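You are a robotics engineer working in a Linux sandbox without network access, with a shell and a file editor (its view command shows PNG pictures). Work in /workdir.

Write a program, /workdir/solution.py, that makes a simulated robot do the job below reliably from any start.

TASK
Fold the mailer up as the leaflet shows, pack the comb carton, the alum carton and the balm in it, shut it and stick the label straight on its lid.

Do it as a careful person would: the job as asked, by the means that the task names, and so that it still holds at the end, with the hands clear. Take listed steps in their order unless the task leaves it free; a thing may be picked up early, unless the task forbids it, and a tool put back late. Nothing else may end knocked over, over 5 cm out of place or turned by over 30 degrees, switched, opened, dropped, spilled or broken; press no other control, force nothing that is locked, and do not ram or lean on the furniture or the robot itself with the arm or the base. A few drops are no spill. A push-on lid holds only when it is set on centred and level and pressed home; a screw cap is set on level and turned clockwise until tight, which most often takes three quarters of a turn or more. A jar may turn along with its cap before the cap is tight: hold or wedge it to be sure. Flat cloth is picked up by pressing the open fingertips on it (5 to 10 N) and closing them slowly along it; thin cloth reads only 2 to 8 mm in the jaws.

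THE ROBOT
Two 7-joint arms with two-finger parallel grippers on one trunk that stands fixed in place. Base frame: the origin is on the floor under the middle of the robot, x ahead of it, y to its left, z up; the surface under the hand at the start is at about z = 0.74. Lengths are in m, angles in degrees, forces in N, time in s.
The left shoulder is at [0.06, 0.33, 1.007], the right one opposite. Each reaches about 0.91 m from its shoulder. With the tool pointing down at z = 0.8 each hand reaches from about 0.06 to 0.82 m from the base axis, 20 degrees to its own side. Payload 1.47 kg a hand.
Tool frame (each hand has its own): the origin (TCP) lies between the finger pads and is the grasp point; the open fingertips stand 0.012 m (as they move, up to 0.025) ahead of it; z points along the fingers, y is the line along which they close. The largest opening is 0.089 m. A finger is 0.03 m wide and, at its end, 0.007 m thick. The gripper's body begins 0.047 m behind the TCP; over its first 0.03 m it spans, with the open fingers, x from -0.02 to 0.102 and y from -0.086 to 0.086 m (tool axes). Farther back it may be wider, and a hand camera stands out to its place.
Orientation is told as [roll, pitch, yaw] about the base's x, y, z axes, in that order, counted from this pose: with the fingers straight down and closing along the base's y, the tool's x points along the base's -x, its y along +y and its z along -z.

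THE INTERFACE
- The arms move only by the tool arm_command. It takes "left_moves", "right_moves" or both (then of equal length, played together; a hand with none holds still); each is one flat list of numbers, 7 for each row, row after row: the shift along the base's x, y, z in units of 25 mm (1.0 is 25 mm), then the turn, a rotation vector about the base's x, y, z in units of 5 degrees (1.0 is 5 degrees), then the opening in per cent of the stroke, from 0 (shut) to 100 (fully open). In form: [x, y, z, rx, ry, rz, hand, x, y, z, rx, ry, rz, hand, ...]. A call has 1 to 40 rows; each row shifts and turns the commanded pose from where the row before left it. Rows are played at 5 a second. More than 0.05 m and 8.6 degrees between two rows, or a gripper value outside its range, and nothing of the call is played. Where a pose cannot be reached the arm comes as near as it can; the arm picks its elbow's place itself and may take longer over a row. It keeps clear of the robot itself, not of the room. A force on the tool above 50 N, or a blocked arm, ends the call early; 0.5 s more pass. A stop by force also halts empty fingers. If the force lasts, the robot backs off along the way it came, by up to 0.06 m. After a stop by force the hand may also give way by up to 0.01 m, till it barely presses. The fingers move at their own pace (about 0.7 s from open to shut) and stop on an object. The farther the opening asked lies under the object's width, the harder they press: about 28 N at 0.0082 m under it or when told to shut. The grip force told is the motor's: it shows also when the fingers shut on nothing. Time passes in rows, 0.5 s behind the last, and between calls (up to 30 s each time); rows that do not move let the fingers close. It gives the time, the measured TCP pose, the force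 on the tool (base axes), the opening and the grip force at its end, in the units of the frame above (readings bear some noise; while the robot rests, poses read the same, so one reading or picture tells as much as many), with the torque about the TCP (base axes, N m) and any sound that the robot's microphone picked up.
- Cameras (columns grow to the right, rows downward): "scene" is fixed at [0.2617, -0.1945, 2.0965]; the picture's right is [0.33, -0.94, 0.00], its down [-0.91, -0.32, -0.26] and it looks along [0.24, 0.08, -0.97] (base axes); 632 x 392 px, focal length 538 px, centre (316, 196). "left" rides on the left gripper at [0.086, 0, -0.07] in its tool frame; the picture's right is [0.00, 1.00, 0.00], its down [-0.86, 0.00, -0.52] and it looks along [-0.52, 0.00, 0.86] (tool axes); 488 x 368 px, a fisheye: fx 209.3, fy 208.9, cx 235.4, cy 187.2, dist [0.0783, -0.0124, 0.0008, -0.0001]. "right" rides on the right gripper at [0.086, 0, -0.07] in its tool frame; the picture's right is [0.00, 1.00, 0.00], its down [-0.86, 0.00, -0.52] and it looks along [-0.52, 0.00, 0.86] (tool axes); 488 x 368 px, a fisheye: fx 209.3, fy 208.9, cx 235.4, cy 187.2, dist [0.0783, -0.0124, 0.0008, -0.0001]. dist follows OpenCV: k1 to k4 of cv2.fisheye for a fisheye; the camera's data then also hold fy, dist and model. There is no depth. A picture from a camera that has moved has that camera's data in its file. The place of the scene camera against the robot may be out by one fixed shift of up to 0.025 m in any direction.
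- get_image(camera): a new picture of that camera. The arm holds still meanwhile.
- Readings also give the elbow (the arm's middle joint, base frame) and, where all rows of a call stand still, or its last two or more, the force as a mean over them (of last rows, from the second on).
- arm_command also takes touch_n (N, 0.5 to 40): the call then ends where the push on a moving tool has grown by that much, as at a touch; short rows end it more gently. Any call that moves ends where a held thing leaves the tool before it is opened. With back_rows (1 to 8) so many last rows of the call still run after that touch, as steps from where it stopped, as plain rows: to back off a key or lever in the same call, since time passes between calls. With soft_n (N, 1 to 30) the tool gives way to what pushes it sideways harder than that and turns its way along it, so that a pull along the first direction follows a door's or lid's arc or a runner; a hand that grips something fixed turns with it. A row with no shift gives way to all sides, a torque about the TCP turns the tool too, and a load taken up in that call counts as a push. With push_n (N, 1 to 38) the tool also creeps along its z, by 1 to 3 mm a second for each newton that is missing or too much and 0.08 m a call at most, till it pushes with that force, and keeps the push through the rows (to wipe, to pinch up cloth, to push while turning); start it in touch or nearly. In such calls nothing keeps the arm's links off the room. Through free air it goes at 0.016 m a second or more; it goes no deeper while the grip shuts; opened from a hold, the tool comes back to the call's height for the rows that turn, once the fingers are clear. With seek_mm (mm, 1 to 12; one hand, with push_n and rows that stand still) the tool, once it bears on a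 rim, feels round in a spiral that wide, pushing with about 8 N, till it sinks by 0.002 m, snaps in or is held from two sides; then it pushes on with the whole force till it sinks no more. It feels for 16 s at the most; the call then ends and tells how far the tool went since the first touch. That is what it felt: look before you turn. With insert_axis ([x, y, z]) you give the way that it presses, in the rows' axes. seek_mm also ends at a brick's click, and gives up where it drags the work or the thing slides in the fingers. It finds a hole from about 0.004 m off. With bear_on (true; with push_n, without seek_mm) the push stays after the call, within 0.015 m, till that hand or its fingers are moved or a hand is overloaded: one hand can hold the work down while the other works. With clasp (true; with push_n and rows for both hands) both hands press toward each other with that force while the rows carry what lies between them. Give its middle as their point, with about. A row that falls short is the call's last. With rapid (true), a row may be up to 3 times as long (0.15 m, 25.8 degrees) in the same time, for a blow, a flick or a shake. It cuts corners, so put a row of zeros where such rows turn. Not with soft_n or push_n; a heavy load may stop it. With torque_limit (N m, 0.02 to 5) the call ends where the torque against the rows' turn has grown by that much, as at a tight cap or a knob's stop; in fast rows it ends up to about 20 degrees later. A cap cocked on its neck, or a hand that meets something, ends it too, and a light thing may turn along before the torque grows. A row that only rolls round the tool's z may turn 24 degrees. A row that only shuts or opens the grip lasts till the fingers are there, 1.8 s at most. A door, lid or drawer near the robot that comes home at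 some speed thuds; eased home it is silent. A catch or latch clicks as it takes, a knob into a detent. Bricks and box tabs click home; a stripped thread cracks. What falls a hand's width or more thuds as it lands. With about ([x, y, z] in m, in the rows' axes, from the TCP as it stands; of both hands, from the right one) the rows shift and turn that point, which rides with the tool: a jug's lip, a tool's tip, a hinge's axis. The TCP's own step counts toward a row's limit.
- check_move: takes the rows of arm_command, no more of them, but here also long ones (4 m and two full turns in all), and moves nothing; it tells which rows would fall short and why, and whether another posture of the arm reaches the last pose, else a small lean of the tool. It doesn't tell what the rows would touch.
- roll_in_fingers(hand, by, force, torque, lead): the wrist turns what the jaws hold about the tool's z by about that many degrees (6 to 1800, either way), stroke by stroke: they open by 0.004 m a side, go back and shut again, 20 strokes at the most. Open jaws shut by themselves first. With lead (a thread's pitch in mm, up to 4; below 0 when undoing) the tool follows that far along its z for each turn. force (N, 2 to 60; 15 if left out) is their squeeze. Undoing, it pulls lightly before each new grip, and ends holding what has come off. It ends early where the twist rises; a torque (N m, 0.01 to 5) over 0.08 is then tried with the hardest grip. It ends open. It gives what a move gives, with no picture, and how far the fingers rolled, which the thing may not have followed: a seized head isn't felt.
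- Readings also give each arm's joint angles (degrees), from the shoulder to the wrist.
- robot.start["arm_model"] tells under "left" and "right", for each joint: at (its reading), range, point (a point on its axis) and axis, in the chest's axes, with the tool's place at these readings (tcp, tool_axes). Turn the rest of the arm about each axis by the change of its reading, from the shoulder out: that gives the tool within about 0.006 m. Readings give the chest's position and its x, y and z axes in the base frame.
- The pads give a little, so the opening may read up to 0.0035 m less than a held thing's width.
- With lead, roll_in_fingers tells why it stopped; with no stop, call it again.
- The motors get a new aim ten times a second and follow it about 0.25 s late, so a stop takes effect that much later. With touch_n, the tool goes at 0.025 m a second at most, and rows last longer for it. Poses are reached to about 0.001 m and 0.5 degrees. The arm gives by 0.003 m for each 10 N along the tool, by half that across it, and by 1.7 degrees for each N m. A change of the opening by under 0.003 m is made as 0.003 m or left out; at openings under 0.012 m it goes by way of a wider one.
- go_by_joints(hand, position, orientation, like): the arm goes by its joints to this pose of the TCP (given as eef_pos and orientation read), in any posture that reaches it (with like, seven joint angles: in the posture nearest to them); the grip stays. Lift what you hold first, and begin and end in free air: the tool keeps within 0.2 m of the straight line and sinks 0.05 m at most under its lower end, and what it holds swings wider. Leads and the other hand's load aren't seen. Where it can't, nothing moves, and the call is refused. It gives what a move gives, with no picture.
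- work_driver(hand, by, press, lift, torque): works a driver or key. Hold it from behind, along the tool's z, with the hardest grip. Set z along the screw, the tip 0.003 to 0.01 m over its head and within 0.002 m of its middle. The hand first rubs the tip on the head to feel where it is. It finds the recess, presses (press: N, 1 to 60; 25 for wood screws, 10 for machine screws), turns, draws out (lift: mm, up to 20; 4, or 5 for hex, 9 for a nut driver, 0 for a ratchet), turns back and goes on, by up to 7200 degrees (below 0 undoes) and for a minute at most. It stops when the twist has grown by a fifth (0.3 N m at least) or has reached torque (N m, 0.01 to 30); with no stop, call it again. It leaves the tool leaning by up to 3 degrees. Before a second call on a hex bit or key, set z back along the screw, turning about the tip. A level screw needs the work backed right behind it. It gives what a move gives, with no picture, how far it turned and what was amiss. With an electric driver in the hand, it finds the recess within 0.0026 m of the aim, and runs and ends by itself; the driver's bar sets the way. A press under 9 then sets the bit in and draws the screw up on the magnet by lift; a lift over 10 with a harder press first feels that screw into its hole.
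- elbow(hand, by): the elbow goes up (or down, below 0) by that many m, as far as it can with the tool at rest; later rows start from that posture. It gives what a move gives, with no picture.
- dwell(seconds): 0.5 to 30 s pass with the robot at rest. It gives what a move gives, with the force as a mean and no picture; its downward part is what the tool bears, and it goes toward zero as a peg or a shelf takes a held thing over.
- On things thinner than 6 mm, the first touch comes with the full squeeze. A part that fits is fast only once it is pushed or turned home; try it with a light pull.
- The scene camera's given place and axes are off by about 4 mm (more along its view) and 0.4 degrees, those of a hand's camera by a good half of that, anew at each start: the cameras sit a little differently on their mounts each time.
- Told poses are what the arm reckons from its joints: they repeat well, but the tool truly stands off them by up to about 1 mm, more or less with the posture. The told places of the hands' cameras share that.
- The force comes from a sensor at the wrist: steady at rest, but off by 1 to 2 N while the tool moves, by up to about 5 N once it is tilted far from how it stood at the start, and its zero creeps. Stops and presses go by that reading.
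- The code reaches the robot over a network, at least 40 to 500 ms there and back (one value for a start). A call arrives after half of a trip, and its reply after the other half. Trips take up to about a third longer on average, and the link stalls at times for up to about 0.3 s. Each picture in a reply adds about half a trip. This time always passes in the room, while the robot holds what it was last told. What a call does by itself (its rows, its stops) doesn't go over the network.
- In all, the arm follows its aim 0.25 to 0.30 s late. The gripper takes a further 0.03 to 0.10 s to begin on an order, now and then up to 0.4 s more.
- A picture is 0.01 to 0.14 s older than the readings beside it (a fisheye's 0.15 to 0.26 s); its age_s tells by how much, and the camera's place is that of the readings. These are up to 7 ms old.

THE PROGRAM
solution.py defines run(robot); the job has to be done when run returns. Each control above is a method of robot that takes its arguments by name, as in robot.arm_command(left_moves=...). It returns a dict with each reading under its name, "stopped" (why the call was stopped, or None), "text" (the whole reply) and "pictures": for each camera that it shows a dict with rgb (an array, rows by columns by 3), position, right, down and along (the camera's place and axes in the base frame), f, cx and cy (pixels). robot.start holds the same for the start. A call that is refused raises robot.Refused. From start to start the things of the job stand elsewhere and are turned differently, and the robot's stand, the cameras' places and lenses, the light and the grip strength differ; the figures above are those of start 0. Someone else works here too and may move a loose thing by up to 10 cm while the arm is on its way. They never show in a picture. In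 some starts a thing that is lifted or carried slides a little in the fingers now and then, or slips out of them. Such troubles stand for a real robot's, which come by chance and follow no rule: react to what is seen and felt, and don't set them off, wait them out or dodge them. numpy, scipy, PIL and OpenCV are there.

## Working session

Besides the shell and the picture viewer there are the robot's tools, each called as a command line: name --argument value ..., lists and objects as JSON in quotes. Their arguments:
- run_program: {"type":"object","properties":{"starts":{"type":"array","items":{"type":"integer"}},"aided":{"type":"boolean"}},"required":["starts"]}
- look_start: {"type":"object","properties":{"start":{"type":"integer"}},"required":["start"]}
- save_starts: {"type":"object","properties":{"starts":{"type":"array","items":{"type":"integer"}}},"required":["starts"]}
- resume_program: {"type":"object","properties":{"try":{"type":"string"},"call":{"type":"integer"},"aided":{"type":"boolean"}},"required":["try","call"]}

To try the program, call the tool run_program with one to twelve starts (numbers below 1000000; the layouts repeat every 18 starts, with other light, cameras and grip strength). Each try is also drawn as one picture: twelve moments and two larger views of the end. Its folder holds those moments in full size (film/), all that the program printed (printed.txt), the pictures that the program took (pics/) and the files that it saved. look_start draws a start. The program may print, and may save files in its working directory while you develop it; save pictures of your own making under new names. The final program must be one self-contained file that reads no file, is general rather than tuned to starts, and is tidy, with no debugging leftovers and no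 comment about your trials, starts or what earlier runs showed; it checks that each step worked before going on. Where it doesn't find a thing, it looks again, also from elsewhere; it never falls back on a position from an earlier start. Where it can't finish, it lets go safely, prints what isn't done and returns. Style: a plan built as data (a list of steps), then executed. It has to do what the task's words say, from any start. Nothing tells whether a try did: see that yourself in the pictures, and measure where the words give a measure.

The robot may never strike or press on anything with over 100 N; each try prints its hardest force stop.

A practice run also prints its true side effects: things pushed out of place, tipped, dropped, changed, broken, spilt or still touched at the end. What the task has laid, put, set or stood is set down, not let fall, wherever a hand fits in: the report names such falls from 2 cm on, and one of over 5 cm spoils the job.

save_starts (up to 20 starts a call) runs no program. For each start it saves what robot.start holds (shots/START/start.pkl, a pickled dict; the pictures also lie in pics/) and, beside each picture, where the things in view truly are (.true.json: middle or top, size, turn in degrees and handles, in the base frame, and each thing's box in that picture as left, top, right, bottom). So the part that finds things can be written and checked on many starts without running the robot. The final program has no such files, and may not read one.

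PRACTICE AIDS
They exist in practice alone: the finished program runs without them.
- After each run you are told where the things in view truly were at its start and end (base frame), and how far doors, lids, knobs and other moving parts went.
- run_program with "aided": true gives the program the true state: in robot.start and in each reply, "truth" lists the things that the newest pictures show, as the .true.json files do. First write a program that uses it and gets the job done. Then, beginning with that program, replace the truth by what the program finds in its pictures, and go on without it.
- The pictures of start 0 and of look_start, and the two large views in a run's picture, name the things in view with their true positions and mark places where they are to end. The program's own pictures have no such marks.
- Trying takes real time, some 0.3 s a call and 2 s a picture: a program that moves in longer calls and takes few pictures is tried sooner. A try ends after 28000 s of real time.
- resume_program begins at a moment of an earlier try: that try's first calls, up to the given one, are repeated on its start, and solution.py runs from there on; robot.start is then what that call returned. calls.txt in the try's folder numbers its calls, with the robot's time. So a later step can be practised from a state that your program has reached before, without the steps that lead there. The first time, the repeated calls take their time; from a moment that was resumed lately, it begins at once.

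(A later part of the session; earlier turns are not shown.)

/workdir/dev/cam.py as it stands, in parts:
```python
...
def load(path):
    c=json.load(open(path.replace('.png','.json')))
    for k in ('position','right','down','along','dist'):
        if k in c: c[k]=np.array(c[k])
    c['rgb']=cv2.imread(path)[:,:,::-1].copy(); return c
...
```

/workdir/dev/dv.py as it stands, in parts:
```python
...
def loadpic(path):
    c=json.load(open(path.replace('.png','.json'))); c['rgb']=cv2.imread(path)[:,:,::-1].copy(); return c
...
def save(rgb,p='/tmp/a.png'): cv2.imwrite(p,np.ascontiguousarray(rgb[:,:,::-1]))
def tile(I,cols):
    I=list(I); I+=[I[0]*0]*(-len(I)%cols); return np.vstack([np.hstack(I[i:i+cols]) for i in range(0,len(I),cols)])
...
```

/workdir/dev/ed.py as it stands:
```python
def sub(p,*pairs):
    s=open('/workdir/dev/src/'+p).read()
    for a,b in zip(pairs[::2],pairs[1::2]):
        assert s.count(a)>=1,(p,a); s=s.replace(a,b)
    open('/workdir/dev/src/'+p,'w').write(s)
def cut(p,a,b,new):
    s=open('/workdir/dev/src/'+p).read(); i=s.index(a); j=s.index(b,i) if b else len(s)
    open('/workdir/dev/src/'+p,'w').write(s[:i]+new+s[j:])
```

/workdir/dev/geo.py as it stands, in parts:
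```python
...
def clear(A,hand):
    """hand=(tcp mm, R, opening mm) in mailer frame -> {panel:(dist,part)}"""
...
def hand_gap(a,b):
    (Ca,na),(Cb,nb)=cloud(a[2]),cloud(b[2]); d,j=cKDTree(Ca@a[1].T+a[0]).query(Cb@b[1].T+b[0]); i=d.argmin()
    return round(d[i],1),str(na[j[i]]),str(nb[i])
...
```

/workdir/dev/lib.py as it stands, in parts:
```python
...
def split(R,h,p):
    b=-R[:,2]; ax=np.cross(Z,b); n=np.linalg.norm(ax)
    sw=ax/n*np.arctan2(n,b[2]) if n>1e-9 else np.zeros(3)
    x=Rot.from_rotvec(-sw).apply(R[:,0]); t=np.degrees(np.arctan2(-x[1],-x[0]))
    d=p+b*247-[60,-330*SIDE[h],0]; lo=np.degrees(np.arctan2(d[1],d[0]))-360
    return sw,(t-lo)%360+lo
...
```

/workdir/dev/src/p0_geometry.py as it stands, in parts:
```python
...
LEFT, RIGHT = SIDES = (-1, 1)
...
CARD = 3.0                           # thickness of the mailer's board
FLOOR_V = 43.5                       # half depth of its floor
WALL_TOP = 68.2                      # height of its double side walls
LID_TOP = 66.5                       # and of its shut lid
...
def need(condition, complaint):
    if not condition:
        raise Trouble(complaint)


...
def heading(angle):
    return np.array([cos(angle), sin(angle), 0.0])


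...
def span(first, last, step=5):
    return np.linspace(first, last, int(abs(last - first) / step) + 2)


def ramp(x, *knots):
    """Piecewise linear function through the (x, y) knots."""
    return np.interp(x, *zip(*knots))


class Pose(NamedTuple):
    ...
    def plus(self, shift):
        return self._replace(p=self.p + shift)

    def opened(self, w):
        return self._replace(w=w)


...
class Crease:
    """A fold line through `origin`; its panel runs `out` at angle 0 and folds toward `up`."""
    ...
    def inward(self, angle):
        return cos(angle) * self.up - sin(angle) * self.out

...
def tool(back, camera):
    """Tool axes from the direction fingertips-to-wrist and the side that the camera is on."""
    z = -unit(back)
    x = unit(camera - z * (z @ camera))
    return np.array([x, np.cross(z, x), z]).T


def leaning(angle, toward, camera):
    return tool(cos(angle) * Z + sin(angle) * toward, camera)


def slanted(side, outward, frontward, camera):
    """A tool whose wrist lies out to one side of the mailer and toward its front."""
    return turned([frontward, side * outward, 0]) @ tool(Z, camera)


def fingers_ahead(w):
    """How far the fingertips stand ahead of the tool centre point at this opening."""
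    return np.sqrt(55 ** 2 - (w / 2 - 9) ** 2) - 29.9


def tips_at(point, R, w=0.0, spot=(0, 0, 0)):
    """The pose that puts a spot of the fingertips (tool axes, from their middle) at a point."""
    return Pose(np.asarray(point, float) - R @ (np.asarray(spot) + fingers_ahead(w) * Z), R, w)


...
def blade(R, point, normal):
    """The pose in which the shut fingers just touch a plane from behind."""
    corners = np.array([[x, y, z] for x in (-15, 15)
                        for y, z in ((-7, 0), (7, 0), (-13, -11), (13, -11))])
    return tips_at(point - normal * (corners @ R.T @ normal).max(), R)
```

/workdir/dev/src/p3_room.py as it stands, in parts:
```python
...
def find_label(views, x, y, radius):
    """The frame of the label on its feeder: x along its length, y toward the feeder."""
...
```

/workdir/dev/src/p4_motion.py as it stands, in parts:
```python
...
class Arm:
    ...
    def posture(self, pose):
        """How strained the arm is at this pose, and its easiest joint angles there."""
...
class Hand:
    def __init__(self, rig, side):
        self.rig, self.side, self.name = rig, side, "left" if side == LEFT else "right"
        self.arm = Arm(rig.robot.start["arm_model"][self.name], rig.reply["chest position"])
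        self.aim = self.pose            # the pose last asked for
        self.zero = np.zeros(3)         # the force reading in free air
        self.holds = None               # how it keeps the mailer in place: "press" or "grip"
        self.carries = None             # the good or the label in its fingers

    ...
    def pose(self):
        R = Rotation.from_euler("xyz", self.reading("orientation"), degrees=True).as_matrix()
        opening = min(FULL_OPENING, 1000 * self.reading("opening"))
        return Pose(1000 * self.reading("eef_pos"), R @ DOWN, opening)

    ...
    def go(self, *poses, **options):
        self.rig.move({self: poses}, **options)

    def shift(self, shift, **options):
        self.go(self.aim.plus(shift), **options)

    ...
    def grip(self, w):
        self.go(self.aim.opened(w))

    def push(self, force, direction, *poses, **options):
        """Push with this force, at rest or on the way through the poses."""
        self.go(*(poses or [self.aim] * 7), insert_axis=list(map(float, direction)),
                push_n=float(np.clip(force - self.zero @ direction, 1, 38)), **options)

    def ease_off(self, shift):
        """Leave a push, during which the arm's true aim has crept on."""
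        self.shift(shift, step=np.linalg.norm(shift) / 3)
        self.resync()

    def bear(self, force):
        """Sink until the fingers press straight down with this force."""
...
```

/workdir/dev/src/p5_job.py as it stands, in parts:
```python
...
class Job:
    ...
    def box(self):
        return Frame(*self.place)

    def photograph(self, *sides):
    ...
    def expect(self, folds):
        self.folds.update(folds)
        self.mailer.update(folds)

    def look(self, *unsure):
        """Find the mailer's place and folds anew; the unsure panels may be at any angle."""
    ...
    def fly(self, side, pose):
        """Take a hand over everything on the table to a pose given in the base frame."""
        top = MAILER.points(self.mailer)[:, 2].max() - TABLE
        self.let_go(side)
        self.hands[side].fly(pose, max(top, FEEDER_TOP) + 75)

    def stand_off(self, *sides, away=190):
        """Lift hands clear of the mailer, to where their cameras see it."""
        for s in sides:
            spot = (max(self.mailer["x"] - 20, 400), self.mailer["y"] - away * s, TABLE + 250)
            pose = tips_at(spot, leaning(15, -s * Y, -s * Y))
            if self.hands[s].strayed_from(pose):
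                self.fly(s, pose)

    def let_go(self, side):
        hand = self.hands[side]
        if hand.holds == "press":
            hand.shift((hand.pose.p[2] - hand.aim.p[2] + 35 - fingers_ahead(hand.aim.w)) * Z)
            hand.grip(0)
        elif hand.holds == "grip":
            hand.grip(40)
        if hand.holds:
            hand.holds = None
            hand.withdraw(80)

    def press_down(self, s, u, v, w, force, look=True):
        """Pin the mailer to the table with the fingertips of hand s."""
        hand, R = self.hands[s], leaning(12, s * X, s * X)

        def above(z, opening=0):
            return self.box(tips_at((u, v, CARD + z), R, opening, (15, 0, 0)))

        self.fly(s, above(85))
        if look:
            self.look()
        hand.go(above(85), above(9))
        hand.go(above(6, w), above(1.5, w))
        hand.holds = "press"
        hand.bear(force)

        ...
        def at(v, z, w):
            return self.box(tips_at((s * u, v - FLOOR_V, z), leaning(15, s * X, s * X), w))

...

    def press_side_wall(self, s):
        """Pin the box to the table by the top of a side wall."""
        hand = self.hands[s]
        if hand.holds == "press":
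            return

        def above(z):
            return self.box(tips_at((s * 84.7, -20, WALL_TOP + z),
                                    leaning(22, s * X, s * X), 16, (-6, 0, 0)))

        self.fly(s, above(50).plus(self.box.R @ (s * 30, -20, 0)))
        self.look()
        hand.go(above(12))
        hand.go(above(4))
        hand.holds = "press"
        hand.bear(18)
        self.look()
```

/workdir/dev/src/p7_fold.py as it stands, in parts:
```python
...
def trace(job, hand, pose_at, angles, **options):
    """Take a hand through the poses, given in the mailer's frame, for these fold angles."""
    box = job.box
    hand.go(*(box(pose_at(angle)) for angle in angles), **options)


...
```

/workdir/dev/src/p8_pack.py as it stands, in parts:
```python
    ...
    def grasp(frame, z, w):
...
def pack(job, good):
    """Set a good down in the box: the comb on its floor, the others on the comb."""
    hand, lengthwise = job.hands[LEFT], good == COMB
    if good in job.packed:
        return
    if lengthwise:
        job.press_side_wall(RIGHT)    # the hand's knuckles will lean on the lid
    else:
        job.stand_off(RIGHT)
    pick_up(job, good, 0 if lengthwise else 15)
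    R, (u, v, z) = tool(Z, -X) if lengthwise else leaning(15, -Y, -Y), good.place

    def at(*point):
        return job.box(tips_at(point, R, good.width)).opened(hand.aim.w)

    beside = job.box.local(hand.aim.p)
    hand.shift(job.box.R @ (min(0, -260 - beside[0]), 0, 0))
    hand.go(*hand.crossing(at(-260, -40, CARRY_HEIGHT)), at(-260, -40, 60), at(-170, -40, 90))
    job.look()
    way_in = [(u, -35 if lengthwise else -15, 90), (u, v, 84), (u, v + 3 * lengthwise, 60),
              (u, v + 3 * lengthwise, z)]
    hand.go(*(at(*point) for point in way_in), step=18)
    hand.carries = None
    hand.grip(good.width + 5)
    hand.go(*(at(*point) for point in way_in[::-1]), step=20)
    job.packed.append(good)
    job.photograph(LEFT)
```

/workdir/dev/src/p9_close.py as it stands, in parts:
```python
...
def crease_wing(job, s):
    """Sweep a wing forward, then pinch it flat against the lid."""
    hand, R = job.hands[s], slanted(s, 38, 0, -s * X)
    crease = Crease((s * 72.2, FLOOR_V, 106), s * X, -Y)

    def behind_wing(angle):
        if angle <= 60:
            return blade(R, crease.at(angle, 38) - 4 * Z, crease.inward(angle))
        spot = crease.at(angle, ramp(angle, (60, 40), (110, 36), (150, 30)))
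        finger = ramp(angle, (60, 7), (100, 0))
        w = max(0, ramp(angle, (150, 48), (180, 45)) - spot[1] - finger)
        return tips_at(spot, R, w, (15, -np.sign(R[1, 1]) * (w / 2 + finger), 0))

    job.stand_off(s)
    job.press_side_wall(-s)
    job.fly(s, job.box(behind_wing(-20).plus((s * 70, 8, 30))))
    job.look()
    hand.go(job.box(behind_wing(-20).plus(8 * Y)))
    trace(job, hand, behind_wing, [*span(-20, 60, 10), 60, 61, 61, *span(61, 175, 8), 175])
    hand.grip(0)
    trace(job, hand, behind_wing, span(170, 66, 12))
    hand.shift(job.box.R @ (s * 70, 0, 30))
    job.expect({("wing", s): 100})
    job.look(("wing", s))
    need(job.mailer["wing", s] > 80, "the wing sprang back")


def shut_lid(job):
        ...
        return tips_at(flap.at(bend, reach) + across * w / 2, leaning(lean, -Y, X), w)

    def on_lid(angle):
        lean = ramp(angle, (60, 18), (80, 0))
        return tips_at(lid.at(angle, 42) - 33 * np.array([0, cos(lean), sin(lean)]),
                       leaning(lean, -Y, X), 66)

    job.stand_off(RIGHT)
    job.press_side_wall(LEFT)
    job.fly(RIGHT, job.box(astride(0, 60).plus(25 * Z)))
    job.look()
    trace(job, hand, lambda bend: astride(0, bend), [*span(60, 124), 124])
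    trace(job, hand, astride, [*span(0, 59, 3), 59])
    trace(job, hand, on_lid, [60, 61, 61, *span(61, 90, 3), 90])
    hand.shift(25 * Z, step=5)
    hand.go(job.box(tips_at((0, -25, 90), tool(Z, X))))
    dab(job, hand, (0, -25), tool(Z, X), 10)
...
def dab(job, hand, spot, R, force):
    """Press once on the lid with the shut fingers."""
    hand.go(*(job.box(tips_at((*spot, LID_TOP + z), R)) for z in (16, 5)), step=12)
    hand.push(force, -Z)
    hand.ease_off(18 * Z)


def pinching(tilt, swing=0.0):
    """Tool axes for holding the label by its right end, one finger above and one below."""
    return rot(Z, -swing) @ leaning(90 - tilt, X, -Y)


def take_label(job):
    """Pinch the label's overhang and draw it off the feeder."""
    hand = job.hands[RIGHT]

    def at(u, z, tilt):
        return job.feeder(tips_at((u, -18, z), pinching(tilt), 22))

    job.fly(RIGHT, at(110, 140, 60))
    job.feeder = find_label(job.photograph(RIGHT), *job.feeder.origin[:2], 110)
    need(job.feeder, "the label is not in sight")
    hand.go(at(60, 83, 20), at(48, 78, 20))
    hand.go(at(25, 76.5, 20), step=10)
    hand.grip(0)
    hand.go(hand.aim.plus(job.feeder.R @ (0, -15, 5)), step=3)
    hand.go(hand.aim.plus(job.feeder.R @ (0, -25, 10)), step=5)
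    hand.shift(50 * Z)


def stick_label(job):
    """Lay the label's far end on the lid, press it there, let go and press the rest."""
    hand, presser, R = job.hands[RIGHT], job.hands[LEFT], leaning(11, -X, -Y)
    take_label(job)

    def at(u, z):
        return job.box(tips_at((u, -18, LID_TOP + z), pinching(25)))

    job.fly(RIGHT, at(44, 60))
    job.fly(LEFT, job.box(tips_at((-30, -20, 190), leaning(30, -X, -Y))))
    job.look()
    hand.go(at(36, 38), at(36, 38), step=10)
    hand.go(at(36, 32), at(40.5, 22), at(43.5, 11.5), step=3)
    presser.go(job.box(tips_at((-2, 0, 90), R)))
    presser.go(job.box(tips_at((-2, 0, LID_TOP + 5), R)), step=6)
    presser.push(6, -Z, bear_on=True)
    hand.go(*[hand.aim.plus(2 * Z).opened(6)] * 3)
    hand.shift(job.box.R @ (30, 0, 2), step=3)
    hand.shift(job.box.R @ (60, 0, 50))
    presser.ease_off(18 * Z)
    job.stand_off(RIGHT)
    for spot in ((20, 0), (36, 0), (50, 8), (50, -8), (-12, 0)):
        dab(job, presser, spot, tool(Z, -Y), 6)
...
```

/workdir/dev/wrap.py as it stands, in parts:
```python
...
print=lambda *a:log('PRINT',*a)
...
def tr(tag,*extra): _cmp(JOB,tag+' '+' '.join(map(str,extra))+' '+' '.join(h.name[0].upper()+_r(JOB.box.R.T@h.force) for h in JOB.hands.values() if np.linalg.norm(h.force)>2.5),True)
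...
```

View /workdir/runs/058_start17/film.png

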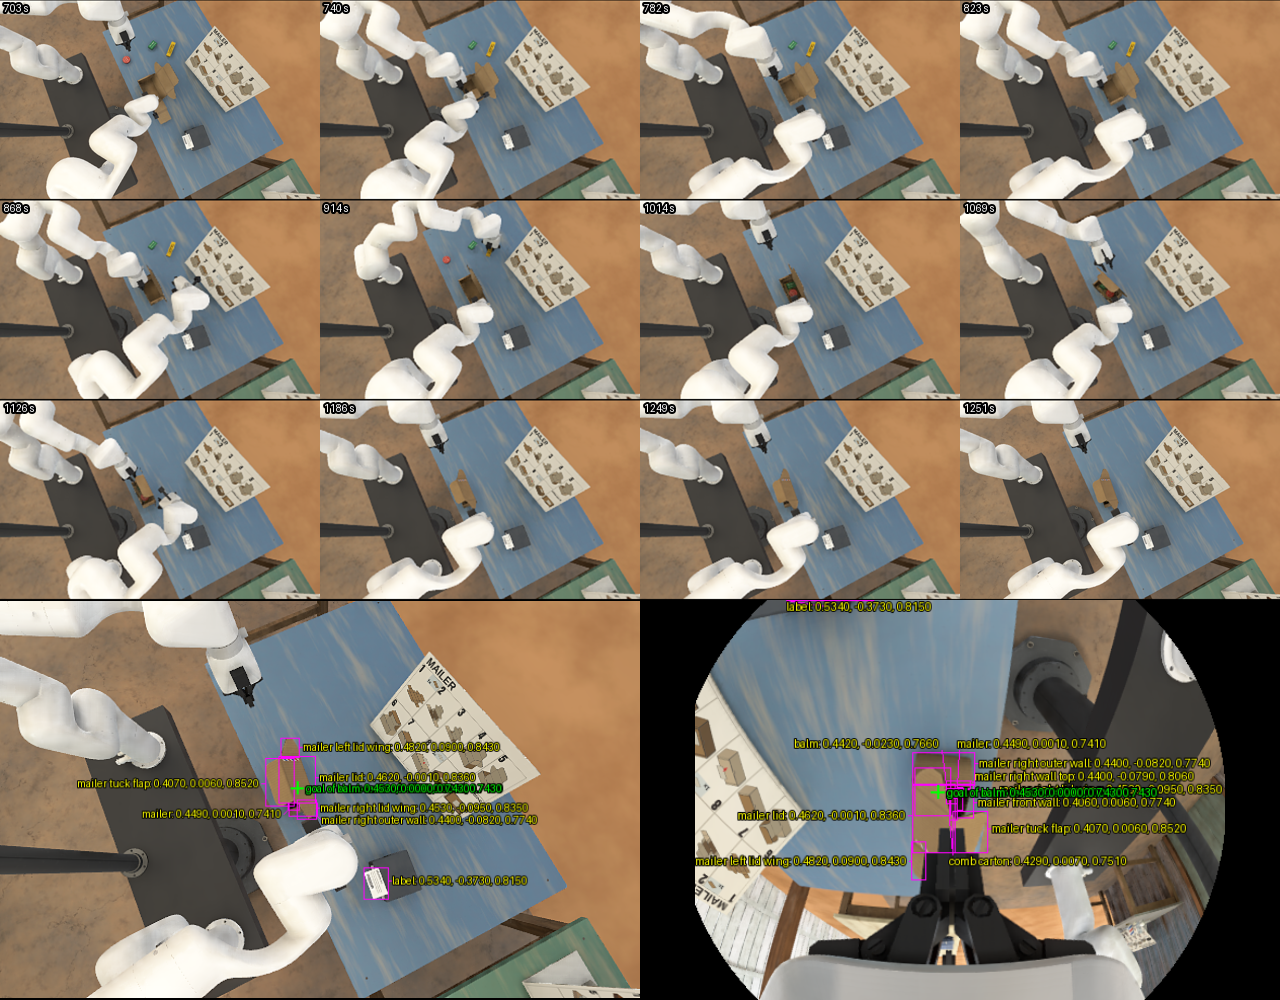

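```bash
cd /workdir/dev; python - <<'E'
from ed import *
cut('p5_job.py','    def press_side_wall','','''    def press_wall(self, s, wall):
        """Pin the box to the table by the top edge of its "front" wall or of its "side" wall s."""
        hand = self.hands[s]
        spot, out, lean, w, force = {
            "side": ((s * 84.7, -20, WALL_TOP), s * X, 18, 16, 18),
            "front": ((0, -FLOOR_V - CARD / 2, WALL_TOP), -Y, 16, 40, 25)}[wall]
        if hand.holds == wall:
            return

        def above(z, aside=0):
            return self.box(tips_at(spot + z * Z + aside * out, leaning(lean, out, out), w, (-6, 0, 0)))

        self.fly(s, above(50, 30))
        self.look()
        hand.go(above(12), above(2))
        hand.holds = wall
        hand.bear(force)
        self.look()
''')
sub('p5_job.py','''        if hand.holds == "press":
            hand.shift((hand.pose.p[2] - hand.aim.p[2] + 35 - fingers_ahead(hand.aim.w)) * Z)
            hand.grip(0)
        elif hand.holds == "grip":
            hand.grip(40)
''','''        if hand.holds == "grip":
            hand.grip(40)
        elif hand.holds:
            hand.shift((hand.pose.p[2] - hand.aim.p[2] + 35 - fingers_ahead(hand.aim.w)) * Z)
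            hand.grip(0)
''','hand.holds = "press"','hand.holds = "floor"')
sub('p4_motion.py','''# how it keeps the mailer in place: "press" or "grip"''','''# how or where it keeps the mailer in place''')
sub('p8_pack.py','job.press_side_wall(RIGHT)','job.press_wall(RIGHT, "side")')
sub('p9_close.py','job.press_side_wall(RIGHT)','job.press_wall(RIGHT, "side")','job.press_side_wall(LEFT)','job.press_wall(LEFT, "side")','job.press_side_wall(-s)','job.press_wall(-s, "front")',
'crease.at(angle, 38) - 4 * Z','crease.at(angle, ramp(angle, (0, 48), (60, 41))) - 2 * Z',
'''    hand.grip(0)
    trace(job, hand, behind_wing, span(170, 66, 12))
''','''    hand.grip(0)
    pinched = hand.pose.w
    tr('wing', pinched)
    trace(job, hand, behind_wing, span(170, 66, 12))
''','''    job.expect({("wing", s): 100})
    job.look(("wing", s))
    need(job.mailer["wing", s] > 80, "the wing sprang back")
''','''    need(5 < pinched < 13, "the wing did not come to lie on the lid")
    job.expect({("wing", s): 102})
''')
E
cat > s/t.py <<'E'
from dv import *
import geo
A=dict(fw=90,bw=90,lfe=89,rfe=89,lbe=89,rbe=89,low=90,row=90,lwt=86,rwt=86,liw=94,riw=94,tf=66)
def near(A,P): return {k:v for k,v in geo.clear(A,P).items() if v[0]<14}
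front=tips_at((0,-45,68.2),leaning(16,-Y,-Y),40,(-6,0,0))
for tf in (55,66,75): print(tf,near({**A,'tf':tf,'llw':102},front))
side=tips_at((-84.7,-20,68.2),leaning(18,-X,-X),16,(-6,0,0))
for l,tf in ((0,66),(0,124),(20,124),(40,124),(60,124),(75,100),(90,90)): print(l,tf,near({**A,'tf':tf,'l':l,'llw':96,'rlw':96},side))
s=-1; R=slanted(s,38,0,-s*X); crease = Crease((s * 72.2, FLOOR_V, 106), s * X, -Y)
def behind_wing(angle):
    if angle <= 60: return blade(R, crease.at(angle, ramp(angle, (0, 48), (60, 41))) - 2 * Z, crease.inward(angle))
    spot = crease.at(angle, ramp(angle, (60, 40), (110, 36), (150, 30))); finger = ramp(angle, (60, 7), (100, 0))
    w = max(0, ramp(angle, (150, 48), (180, 45)) - spot[1] - finger)
    return tips_at(spot, R, w, (15, -np.sign(R[1, 1]) * (w / 2 + finger), 0))
for a in (-20,0,30,60,61,90,120,150,172): print(a,near({**A,'llw':a},behind_wing(a)),geo.hand_gap(behind_wing(a),front))
E
./py s/t.py 2>&1 | sed 's/np.float64//g'; python - <<'E'
import pickle
print({k:v[0] for k,v in pickle.load(open('/workdir/runs/058_start17/dev.pkl','rb'))['states'].items()})
E
```

```text
55 {'fw': ((0.4), 'tip+')}
66 {'fw': ((0.4), 'tip+')}
75 {'fw': ((0.4), 'tip+')}
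0 66 {'fw': ((7.1), 'tip-'), 'tf': ((11.8), 'bbox'), 'lfe': ((4.1), 'tip-'), 'llw': ((11.8), 'pad+'), 'low': ((2.0), 'tip+'), 'lwt': ((0.8), 'tip+'), 'liw': ((3.3), 'tip+')}
0 124 {'fw': ((7.1), 'tip-'), 'lfe': ((4.1), 'tip-'), 'llw': ((11.8), 'pad+'), 'low': ((2.0), 'tip+'), 'lwt': ((0.8), 'tip+'), 'liw': ((3.3), 'tip+')}
20 124 {'fw': ((7.1), 'tip-'), 'lfe': ((4.1), 'tip-'), 'llw': ((7.5), 'tip+'), 'low': ((2.0), 'tip+'), 'lwt': ((0.8), 'tip+'), 'liw': ((3.3), 'tip+')}
40 124 {'fw': ((7.1), 'tip-'), 'tf': ((13.8), 'pad-'), 'lfe': ((4.1), 'tip-'), 'llw': ((6.0), 'tip+'), 'low': ((2.0), 'tip+'), 'lwt': ((0.8), 'tip+'), 'liw': ((3.3), 'tip+')}
60 124 {'fw': ((7.1), 'tip-'), 'l': ((8.6), 'pad+'), 'tf': ((8.1), 'tip-'), 'lfe': ((4.1), 'tip-'), 'llw': ((4.6), 'tip+'), 'low': ((2.0), 'tip+'), 'lwt': ((0.8), 'tip+'), 'liw': ((3.3), 'tip+')}
75 100 {'fw': ((7.1), 'tip-'), 'l': ((5.2), 'tip+'), 'tf': ((8.4), 'tip-'), 'lfe': ((4.1), 'tip-'), 'llw': ((3.3), 'tip+'), 'low': ((2.0), 'tip+'), 'lwt': ((0.8), 'tip+'), 'liw': ((3.3), 'tip+')}
90 90 {'fw': ((7.1), 'tip-'), 'l': ((4.3), 'tip-'), 'tf': ((8.9), 'tip-'), 'lfe': ((4.1), 'tip-'), 'llw': ((5.2), 'tip-'), 'low': ((2.0), 'tip+'), 'lwt': ((0.8), 'tip+'), 'liw': ((3.3), 'tip+')}
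-20 {'llw': ((1.8), 'pad+')} ((112.9), 'link+', 'link+')
0 {'llw': ((-0.0), 'pad+')} ((105.2), 'link+', 'link+')
30 {'llw': ((-0.0), 'pad+')} ((91.0), 'link+', 'link+')
60 {'llw': ((-0.0), 'tip+')} ((70.4), 'pad+', 'link+')
61 {'llw': ((-0.1), 'tip+')} ((72.1), 'pad+', 'link+')
90 {'l': ((2.9), 'tip-'), 'llw': ((-0.0), 'tip+')} ((55.0), 'link+', 'link+')
120 {'l': ((2.9), 'pad-'), 'llw': ((-0.0), 'tip+')} ((43.4), 'link+', 'link+')
150 {'l': ((3.1), 'pad-'), 'tf': ((11.0), 'pad-'), 'llw': ((0.1), 'tip+')} ((44.8), 'link+', 'link+')
172 {'l': ((0.8), 'pad-'), 'tf': ((8.4), 'link-'), 'llw': ((0.0), 'tip+')} ((50.0), 'link+', 'body')
{13: 590, 14: 593, 15: 621, 16: 658, 17: 684, 18: 704, 19: 734, 20: 749, 21: 788}
```

```bash
cd /workdir/dev; python - <<'E'
from ed import *
cut('p9_close.py','def take_label','','''def take_label(job):
    """Pinch the label's overhang and draw it off the feeder; tell the swing of that grasp."""
    hand = job.hands[RIGHT]

    def at(back, z, tilt, swing, w=22):
        spot = np.array([25, -18, z]) + back * heading(-swing)
        return job.feeder(tips_at(spot, pinching(tilt, swing), w))

    def strain(grasp):
        return max(3, *(hand.arm.posture(at(back, 78, *grasp))[0] for back in (0, 35)))

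    tilt, swing = min(((20, 0), (8, 0), (20, 15), (20, 30), (20, 45)), key=strain)
    job.fly(RIGHT, at(85, 140, 60, swing))
    seen = find_label(job.photograph(RIGHT), *job.feeder.origin[:2], 110)
    need(seen, "the label is not in sight")
    job.feeder = seen
    hand.go(at(35, 83, tilt, swing), at(23, 78, tilt, swing))
    hand.go(at(0, 76.5, tilt, swing), step=10)
    hand.grip(0)
    hand.shift(job.feeder.R @ (0, -15, 5), step=3)
    hand.shift(job.feeder.R @ (0, -25, 10), step=5)
    hand.shift(50 * Z)
    job.photograph(RIGHT)
    return swing


def stick_label(job):
    """Lay the label's far end on the lid, press it there, let go and press the rest."""
    hand, presser, R = job.hands[RIGHT], job.hands[LEFT], leaning(11, -X, -Y)
    swing = take_label(job)

    def at(ahead, z):
        return job.box(tips_at(np.array([44, -18, LID_TOP + z]) - ahead * heading(-swing),
                               pinching(25, swing)))

    job.fly(RIGHT, at(0, 60))
    job.fly(LEFT, job.box(tips_at((-30, -20, 190), leaning(30, -X, -Y))))
    job.look()
    hand.go(at(8, 38), at(8, 38), step=10)
    hand.go(at(8, 32), at(3.5, 22), at(0.5, 11.5), step=3)
    presser.go(job.box(tips_at((-2, 0, 90), R)))
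    presser.go(job.box(tips_at((-2, 0, LID_TOP + 3), R)), step=6)
    presser.bear(6)
    hand.go(*[hand.aim.plus(2 * Z).opened(6)] * 3)
    hand.shift(job.box.R @ (30 * heading(-swing) + 2 * Z), step=3)
    hand.shift(job.box.R @ (60, 0, 50))
    presser.shift(20 * Z)
    job.stand_off(RIGHT)
    for spot in ((20, 0), (36, 0), (50, 8), (50, -8), (-12, 0)):
        dab(job, presser, spot, tool(Z, -Y), 6)
    job.stand_off(LEFT)
    job.look()


''')
sub('p9_close.py','''for z in (16, 5)), step=12)
    hand.push(force, -Z)
    hand.ease_off(18 * Z)''','''for z in (16, 0)), step=12)
    hand.bear(force)
    hand.shift(20 * Z)''')
E
./mk run=058_start17 first=19 tries=2
```

```text
resume 058_start17 734
```

resume_program --try "058_start17" --call 734 --aided true

```text
start 17: the program ran to its end; ended at 1291 s after 169 calls; force stops 0; side effects: none; picture: runs/059_start17/film.png
truly, at the start (base frame, m): mailer middle [0.523, 0.006, 0.741], turned -84.0 degrees; comb carton middle [0.725, 0.213, 0.748], turned 43.0 degrees; mailer inside top [0.527, 0.006, 0.743], turned -84.0 degrees; alum carton middle [0.626, 0.296, 0.748], turned 26.0 degrees; balm middle [0.421, 0.208, 0.748], turned -79.0 degrees; label middle [0.534, -0.373, 0.815], turned -97.0 degrees; mailer left inner wall middle [0.505, 0.192, 0.741], turned to -0.0 degrees (shut 90.0, open 0.0); mailer left wall top middle [0.508, 0.157, 0.741], turned to -0.0 degrees (shut 90.0, open 0.0); mailer left outer wall middle [0.512, 0.121, 0.741], turned to -0.0 degrees (shut 90.0, open 0.0); mailer left front ear middle [0.44, 0.097, 0.741], turned to -0.0 degrees (shut 90.0, open 0.0); mailer left back ear middle [0.587, 0.112, 0.741], turned to 0.0 degrees (shut 90.0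, open 0.0); mailer right front ear middle [0.459, -0.1, 0.741], turned to -0.0 degrees (shut 90.0, open 0.0); mailer front wall middle [0.448, -0.002, 0.741], turned to 0.0 degrees (shut 90.0, open 0.0); mailer left lid wing middle [0.662, 0.116, 0.741], turned to 0.0 degrees (shut 90.0, open 0.0); mailer right outer wall middle [0.535, -0.109, 0.741], turned to -0.0 degrees (shut 90.0, open 0.0); mailer right wall top middle [0.539, -0.145, 0.741], turned to -0.0 degrees (shut 90.0, open 0.0)
truly, at the end (base frame, m): balm middle [0.446, 0.132, 0.748], turned 100.0 degrees; label middle [0.487, -0.016, 0.806], turned -90.0 degrees; mailer left wall top middle [0.485, 0.085, 0.807], turned to 85.7 degrees (shut 90.0, open 0.0); mailer right wall top middle [0.486, -0.075, 0.807], turned to 87.7 degrees (shut 90.0, open 0.0); mailer right lid wing middle [0.489, -0.066, 0.781], turned to 93.5 degrees (shut 90.0, open 0.0); mailer right outer wall middle [0.486, -0.079, 0.774], turned to 89.6 degrees (shut 90.0, open 0.0); mailer left outer wall middle [0.485, 0.088, 0.774], turned to 89.6 degrees (shut 90.0, open 0.0); mailer left inner wall middle [0.486, 0.081, 0.775], turned to 93.6 degrees (shut 90.0, open 0.0); mailer lid middle [0.486, 0.005, 0.805], turned to 91.5 degrees (shut 90.0, open 0.0); mailer front wall middle [0.442, 0.005, 0.774], turned to 89.3 degrees (shut 90.0, open 0.0); label feeder middle [0.594, -0.38, 0.777], turned -97.0 degrees
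truly, parts that move: mailer left inner wall turns from 90 (shut) to 0 (open) degrees: -0 at the start, -0 to 94 on the way, 93.6 at the end; mailer left wall top turns from 90 (shut) to 0 (open) degrees: -0 at the start, -0 to 85.7 on the way, 85.7 at the end; mailer left outer wall turns from 90 (shut) to 0 (open) degrees: -0 at the start, -0 to 90.4 on the way, 89.6 at the end; mailer left front ear turns from 90 (shut) to 0 (open) degrees: -0 at the start, -0 to -0 on the way, -0 at the end; mailer left back ear turns from 90 (shut) to 0 (open) degrees: 0 at the start, 0 to 90 on the way, 89.3 at the end; mailer right front ear turns from 90 (shut) to 0 (open) degrees: -0 at the start, -0 to 89.3 on the way, 89.3 at the end; mailer front wall turns from 90 (shut) to 0 (open) degrees: 0 at the start, 0 to 91.2 on the way, 89.3 at the end; mailer left lid wing turns from 90 (shut) to 0 (open) degrees: 0 at the start, -1.9 to 172 on the way, 94.1 at the end
```

```bash
cd /workdir/dev; ./last 1 | grep -v "held thing"
```

```text
# 059_start17
  743 look 126/1 [484,7,-89] err [1.3,-0.3,0.6] fw=90/89 l=1/27 tf=63/95 low=90/89 lwt=85/86 liw=94/94 rlw=-1/102 row=90/89 rwt=88/86 riw=91/94
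  751 look 108/5 [484,6,-90] err [1.3,-1.0,0.3] bw=90/90 l=1/23 tf=63/88
  757 look 121/2 [484,8,-91] err [0.7,0.6,-0.7] l=1/24 tf=63/88
  760 wing 6.8 L[-3,-1,1] R[3,-1,20] [484,8,-91] err [0.7,-0.4,-0.7] l=-0/24 tf=63/88 lbe=89/89 llw=172/99
  762 <19 crease_wing @734 [484,8,-91] err [0.7,-0.4,-0.7] l=-1/24 tf=63/88 llw=94/102
  774 look 117/4 [484,8,-90] err [0.7,0.4,-0.3] l=-1/23 tf=63/88
  782 look 104/1 [484,8,-90] err [1.3,0.8,-0.3] l=-1/23 tf=63/88
  787 look 129/3 [484,5,-90] err [0.4,-2.0,0.0] l=-1/23 tf=63/88
  790 wing 6.5 L[-3,-1,20] R[2,-1,0] [484,5,-90] err [0.4,-1.0,0.0] l=-0/23 tf=63/88 rlw=172/100
  792 <20 crease_wing @762 [484,5,-90] err [0.4,-1.0,0.0] l=-0/23 tf=63/88 rlw=94/102
  804 look 94/6 [484,5,-90] err [0.3,-0.9,-0.2] l=-1/24 tf=63/87
  814 look 89/3 [485,5,-90] err [0.9,-1.1,-0.5] l=-1/24 tf=63/87
  819 look 106/9 [485,5,-91] err [0.9,0.0,-0.6] l=-1/22 tf=63/88
  842 look 157/0 [485,5,-90] err [0.4,-0.9,0.1] l=92/91 tf=88/88
  842 <21 shut_lid @792 [485,5,-90] err [0.4,-0.9,0.1]
  found label [1,0,0]
  861 look 180/0 [487,5,-90] err [1.7,-1.5,0.2] rfe=89/89
  903 <22 stick_label @842 [486,4,-90] err [0.1,-0.6,0.2]
END 903 t 1290 max err [1.7,2.0,0.7]
```

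```bash
cd /workdir/dev; grep -h "held thing" ../runs/058_start17/log.txt ../runs/059_start17/log.txt | cut -c1-50; awk '$1>=684 && $1<=705' ../runs/058_start17/calls.txt | tr '\n' ';'; echo; awk '$1>=684 && $1<=705' ../runs/059_start17/calls.txt | tr '\n' ';'; cat ../runs/059_start17/printed.txt | head; sed -i 's/^    return d$/    return _pk.loads(_pk.dumps(d))/' wrap.py; grep -n "_pk.dumps(d)" wrap.py
```

```text
   stop 781 stopped in row 11 (left hand): the hel
   stop 804 stopped in row 3 (right hand): the hel
   stop 807 stopped in row 3 (left hand): the held
   stop 853 stopped in row 3 (right hand): the hel
   stop 763 stopped in row 1 (right hand): the hel
   stop 796 stopped in row 1 (left hand): the held
684 967.9 s arm_command;685 971.5 s go_by_joints;686 973.2 s arm_command;687 974.3 s dwell;688 974.5 s get_image;689 975.9 s arm_command;690 976.7 s arm_command;691 978.3 s arm_command;692 979.8 s arm_command;693 980.7 s arm_command;694 981.6 s arm_command;695 987.8 s arm_command;696 989.0 s dwell;697 989.1 s get_image;698 989.4 s get_image;699 994.2 s arm_command;700 995.2 s arm_command;701 997.2 s arm_command;702 998.3 s dwell;703 998.4 s get_image;704 1000.2 s arm_command;705 1005.6 s go_by_joints;
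684 971.7 s arm_command;685 975.3 s go_by_joints;686 977.0 s arm_command;687 978.1 s dwell;688 978.2 s get_image;689 979.5 s arm_command;690 980.3 s arm_command;691 981.9 s arm_command;692 983.4 s arm_command;693 984.3 s arm_command;694 985.2 s arm_command;695 991.6 s arm_command;696 992.7 s dwell;697 992.9 s get_image;698 993.1 s get_image;699 995.3 s arm_command;700 996.4 s arm_command;701 998.2 s arm_command;702 999.3 s dwell;703 999.5 s get_image;704 1001.2 s arm_command;705 1006.9 s go_by_joints;43:    return _pk.loads(_pk.dumps(d))
```

View /workdir/runs/059_start17/film.png

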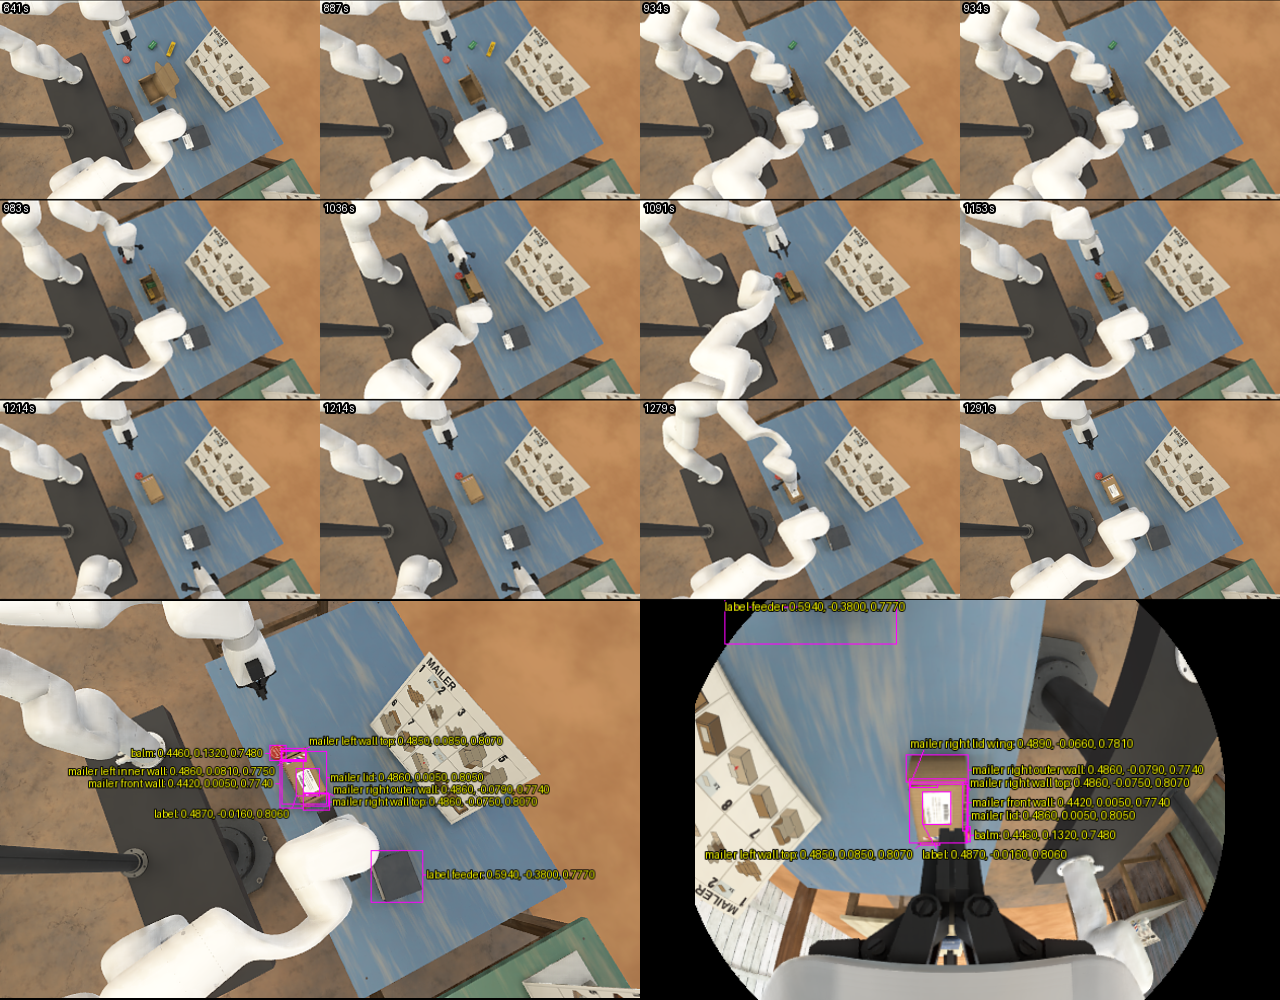

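```bash
cd /workdir/dev; awk '$1>=842 && $1<=866' ../runs/059_start17/calls.txt | grep get_image | tr '\n' ';'; ls ../runs/059_start17/pics | grep png | tail -12 | tr '\n' ' '; ls ../runs/058_start17/pics | grep png | tr '\n' ' ' | cut -c1-700; cat > s/t.py <<'E'
from dv import *
P=sorted(glob.glob('/workdir/runs/059*/pics/*t.png'))
Q=sorted(glob.glob('/workdir/runs/058*/pics/*t.png'))
print(len(P),len(Q))
I=[loadpic(p)['rgb'] for p in P[-6:-2]]
N=[int(x.split()[0]) for x in open('/workdir/runs/058_start17/calls.txt') if 'get_image' in x]; M=dict(zip(N[::-1],Q[::-1]))
print([n for n in N if 620<n<705])
I+=[loadpic(M[n])['rgb'] for n in (657,703)if n in M]
save(tile(I,3))
E
./py s/t.py
```

```text
842 1205.2 s get_image;846 1214.2 s get_image;854 1225.5 s get_image;860 1237.3 s get_image;861 1237.5 s get_image;878_left.png 879_right.png 883_left.png 884_right.png 906_left.png 907_right.png 912_right.png 920_right.png 926_left.png 927_right.png 969_left.png 970_right.png 647_right.png 649_left.png 650_right.png 654_left.png 655_right.png 662_left.png 663_right.png 678_left.png 679_right.png 684_left.png 685_right.png 694_left.png 695_right.png 701_left.png 711_left.png 712_right.png 717_left.png 728_left.png 737_left.png 738_right.png 744_left.png 749_left.png 758_left.png 759_right.png 764_left.png 772_left.png 773_right.png 783_left.png 784_right.png 794_left.png 795_right.png 801_left.png 802_right.png 810_left.png 811_right.png 822_left.png 823_right.png 835_left.png 836_right.png 840_left.png 841_right.png 850_left.png 851_right.png 858_left.png 859_right.png 877_left.png 878_right.png 887_left.png 888_right.png 892_left.png 893_right.png 903_left.png 9
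26 59
[621, 626, 627, 636, 637, 642, 651, 652, 657, 668, 677, 678, 683, 688, 697, 698, 703]
```

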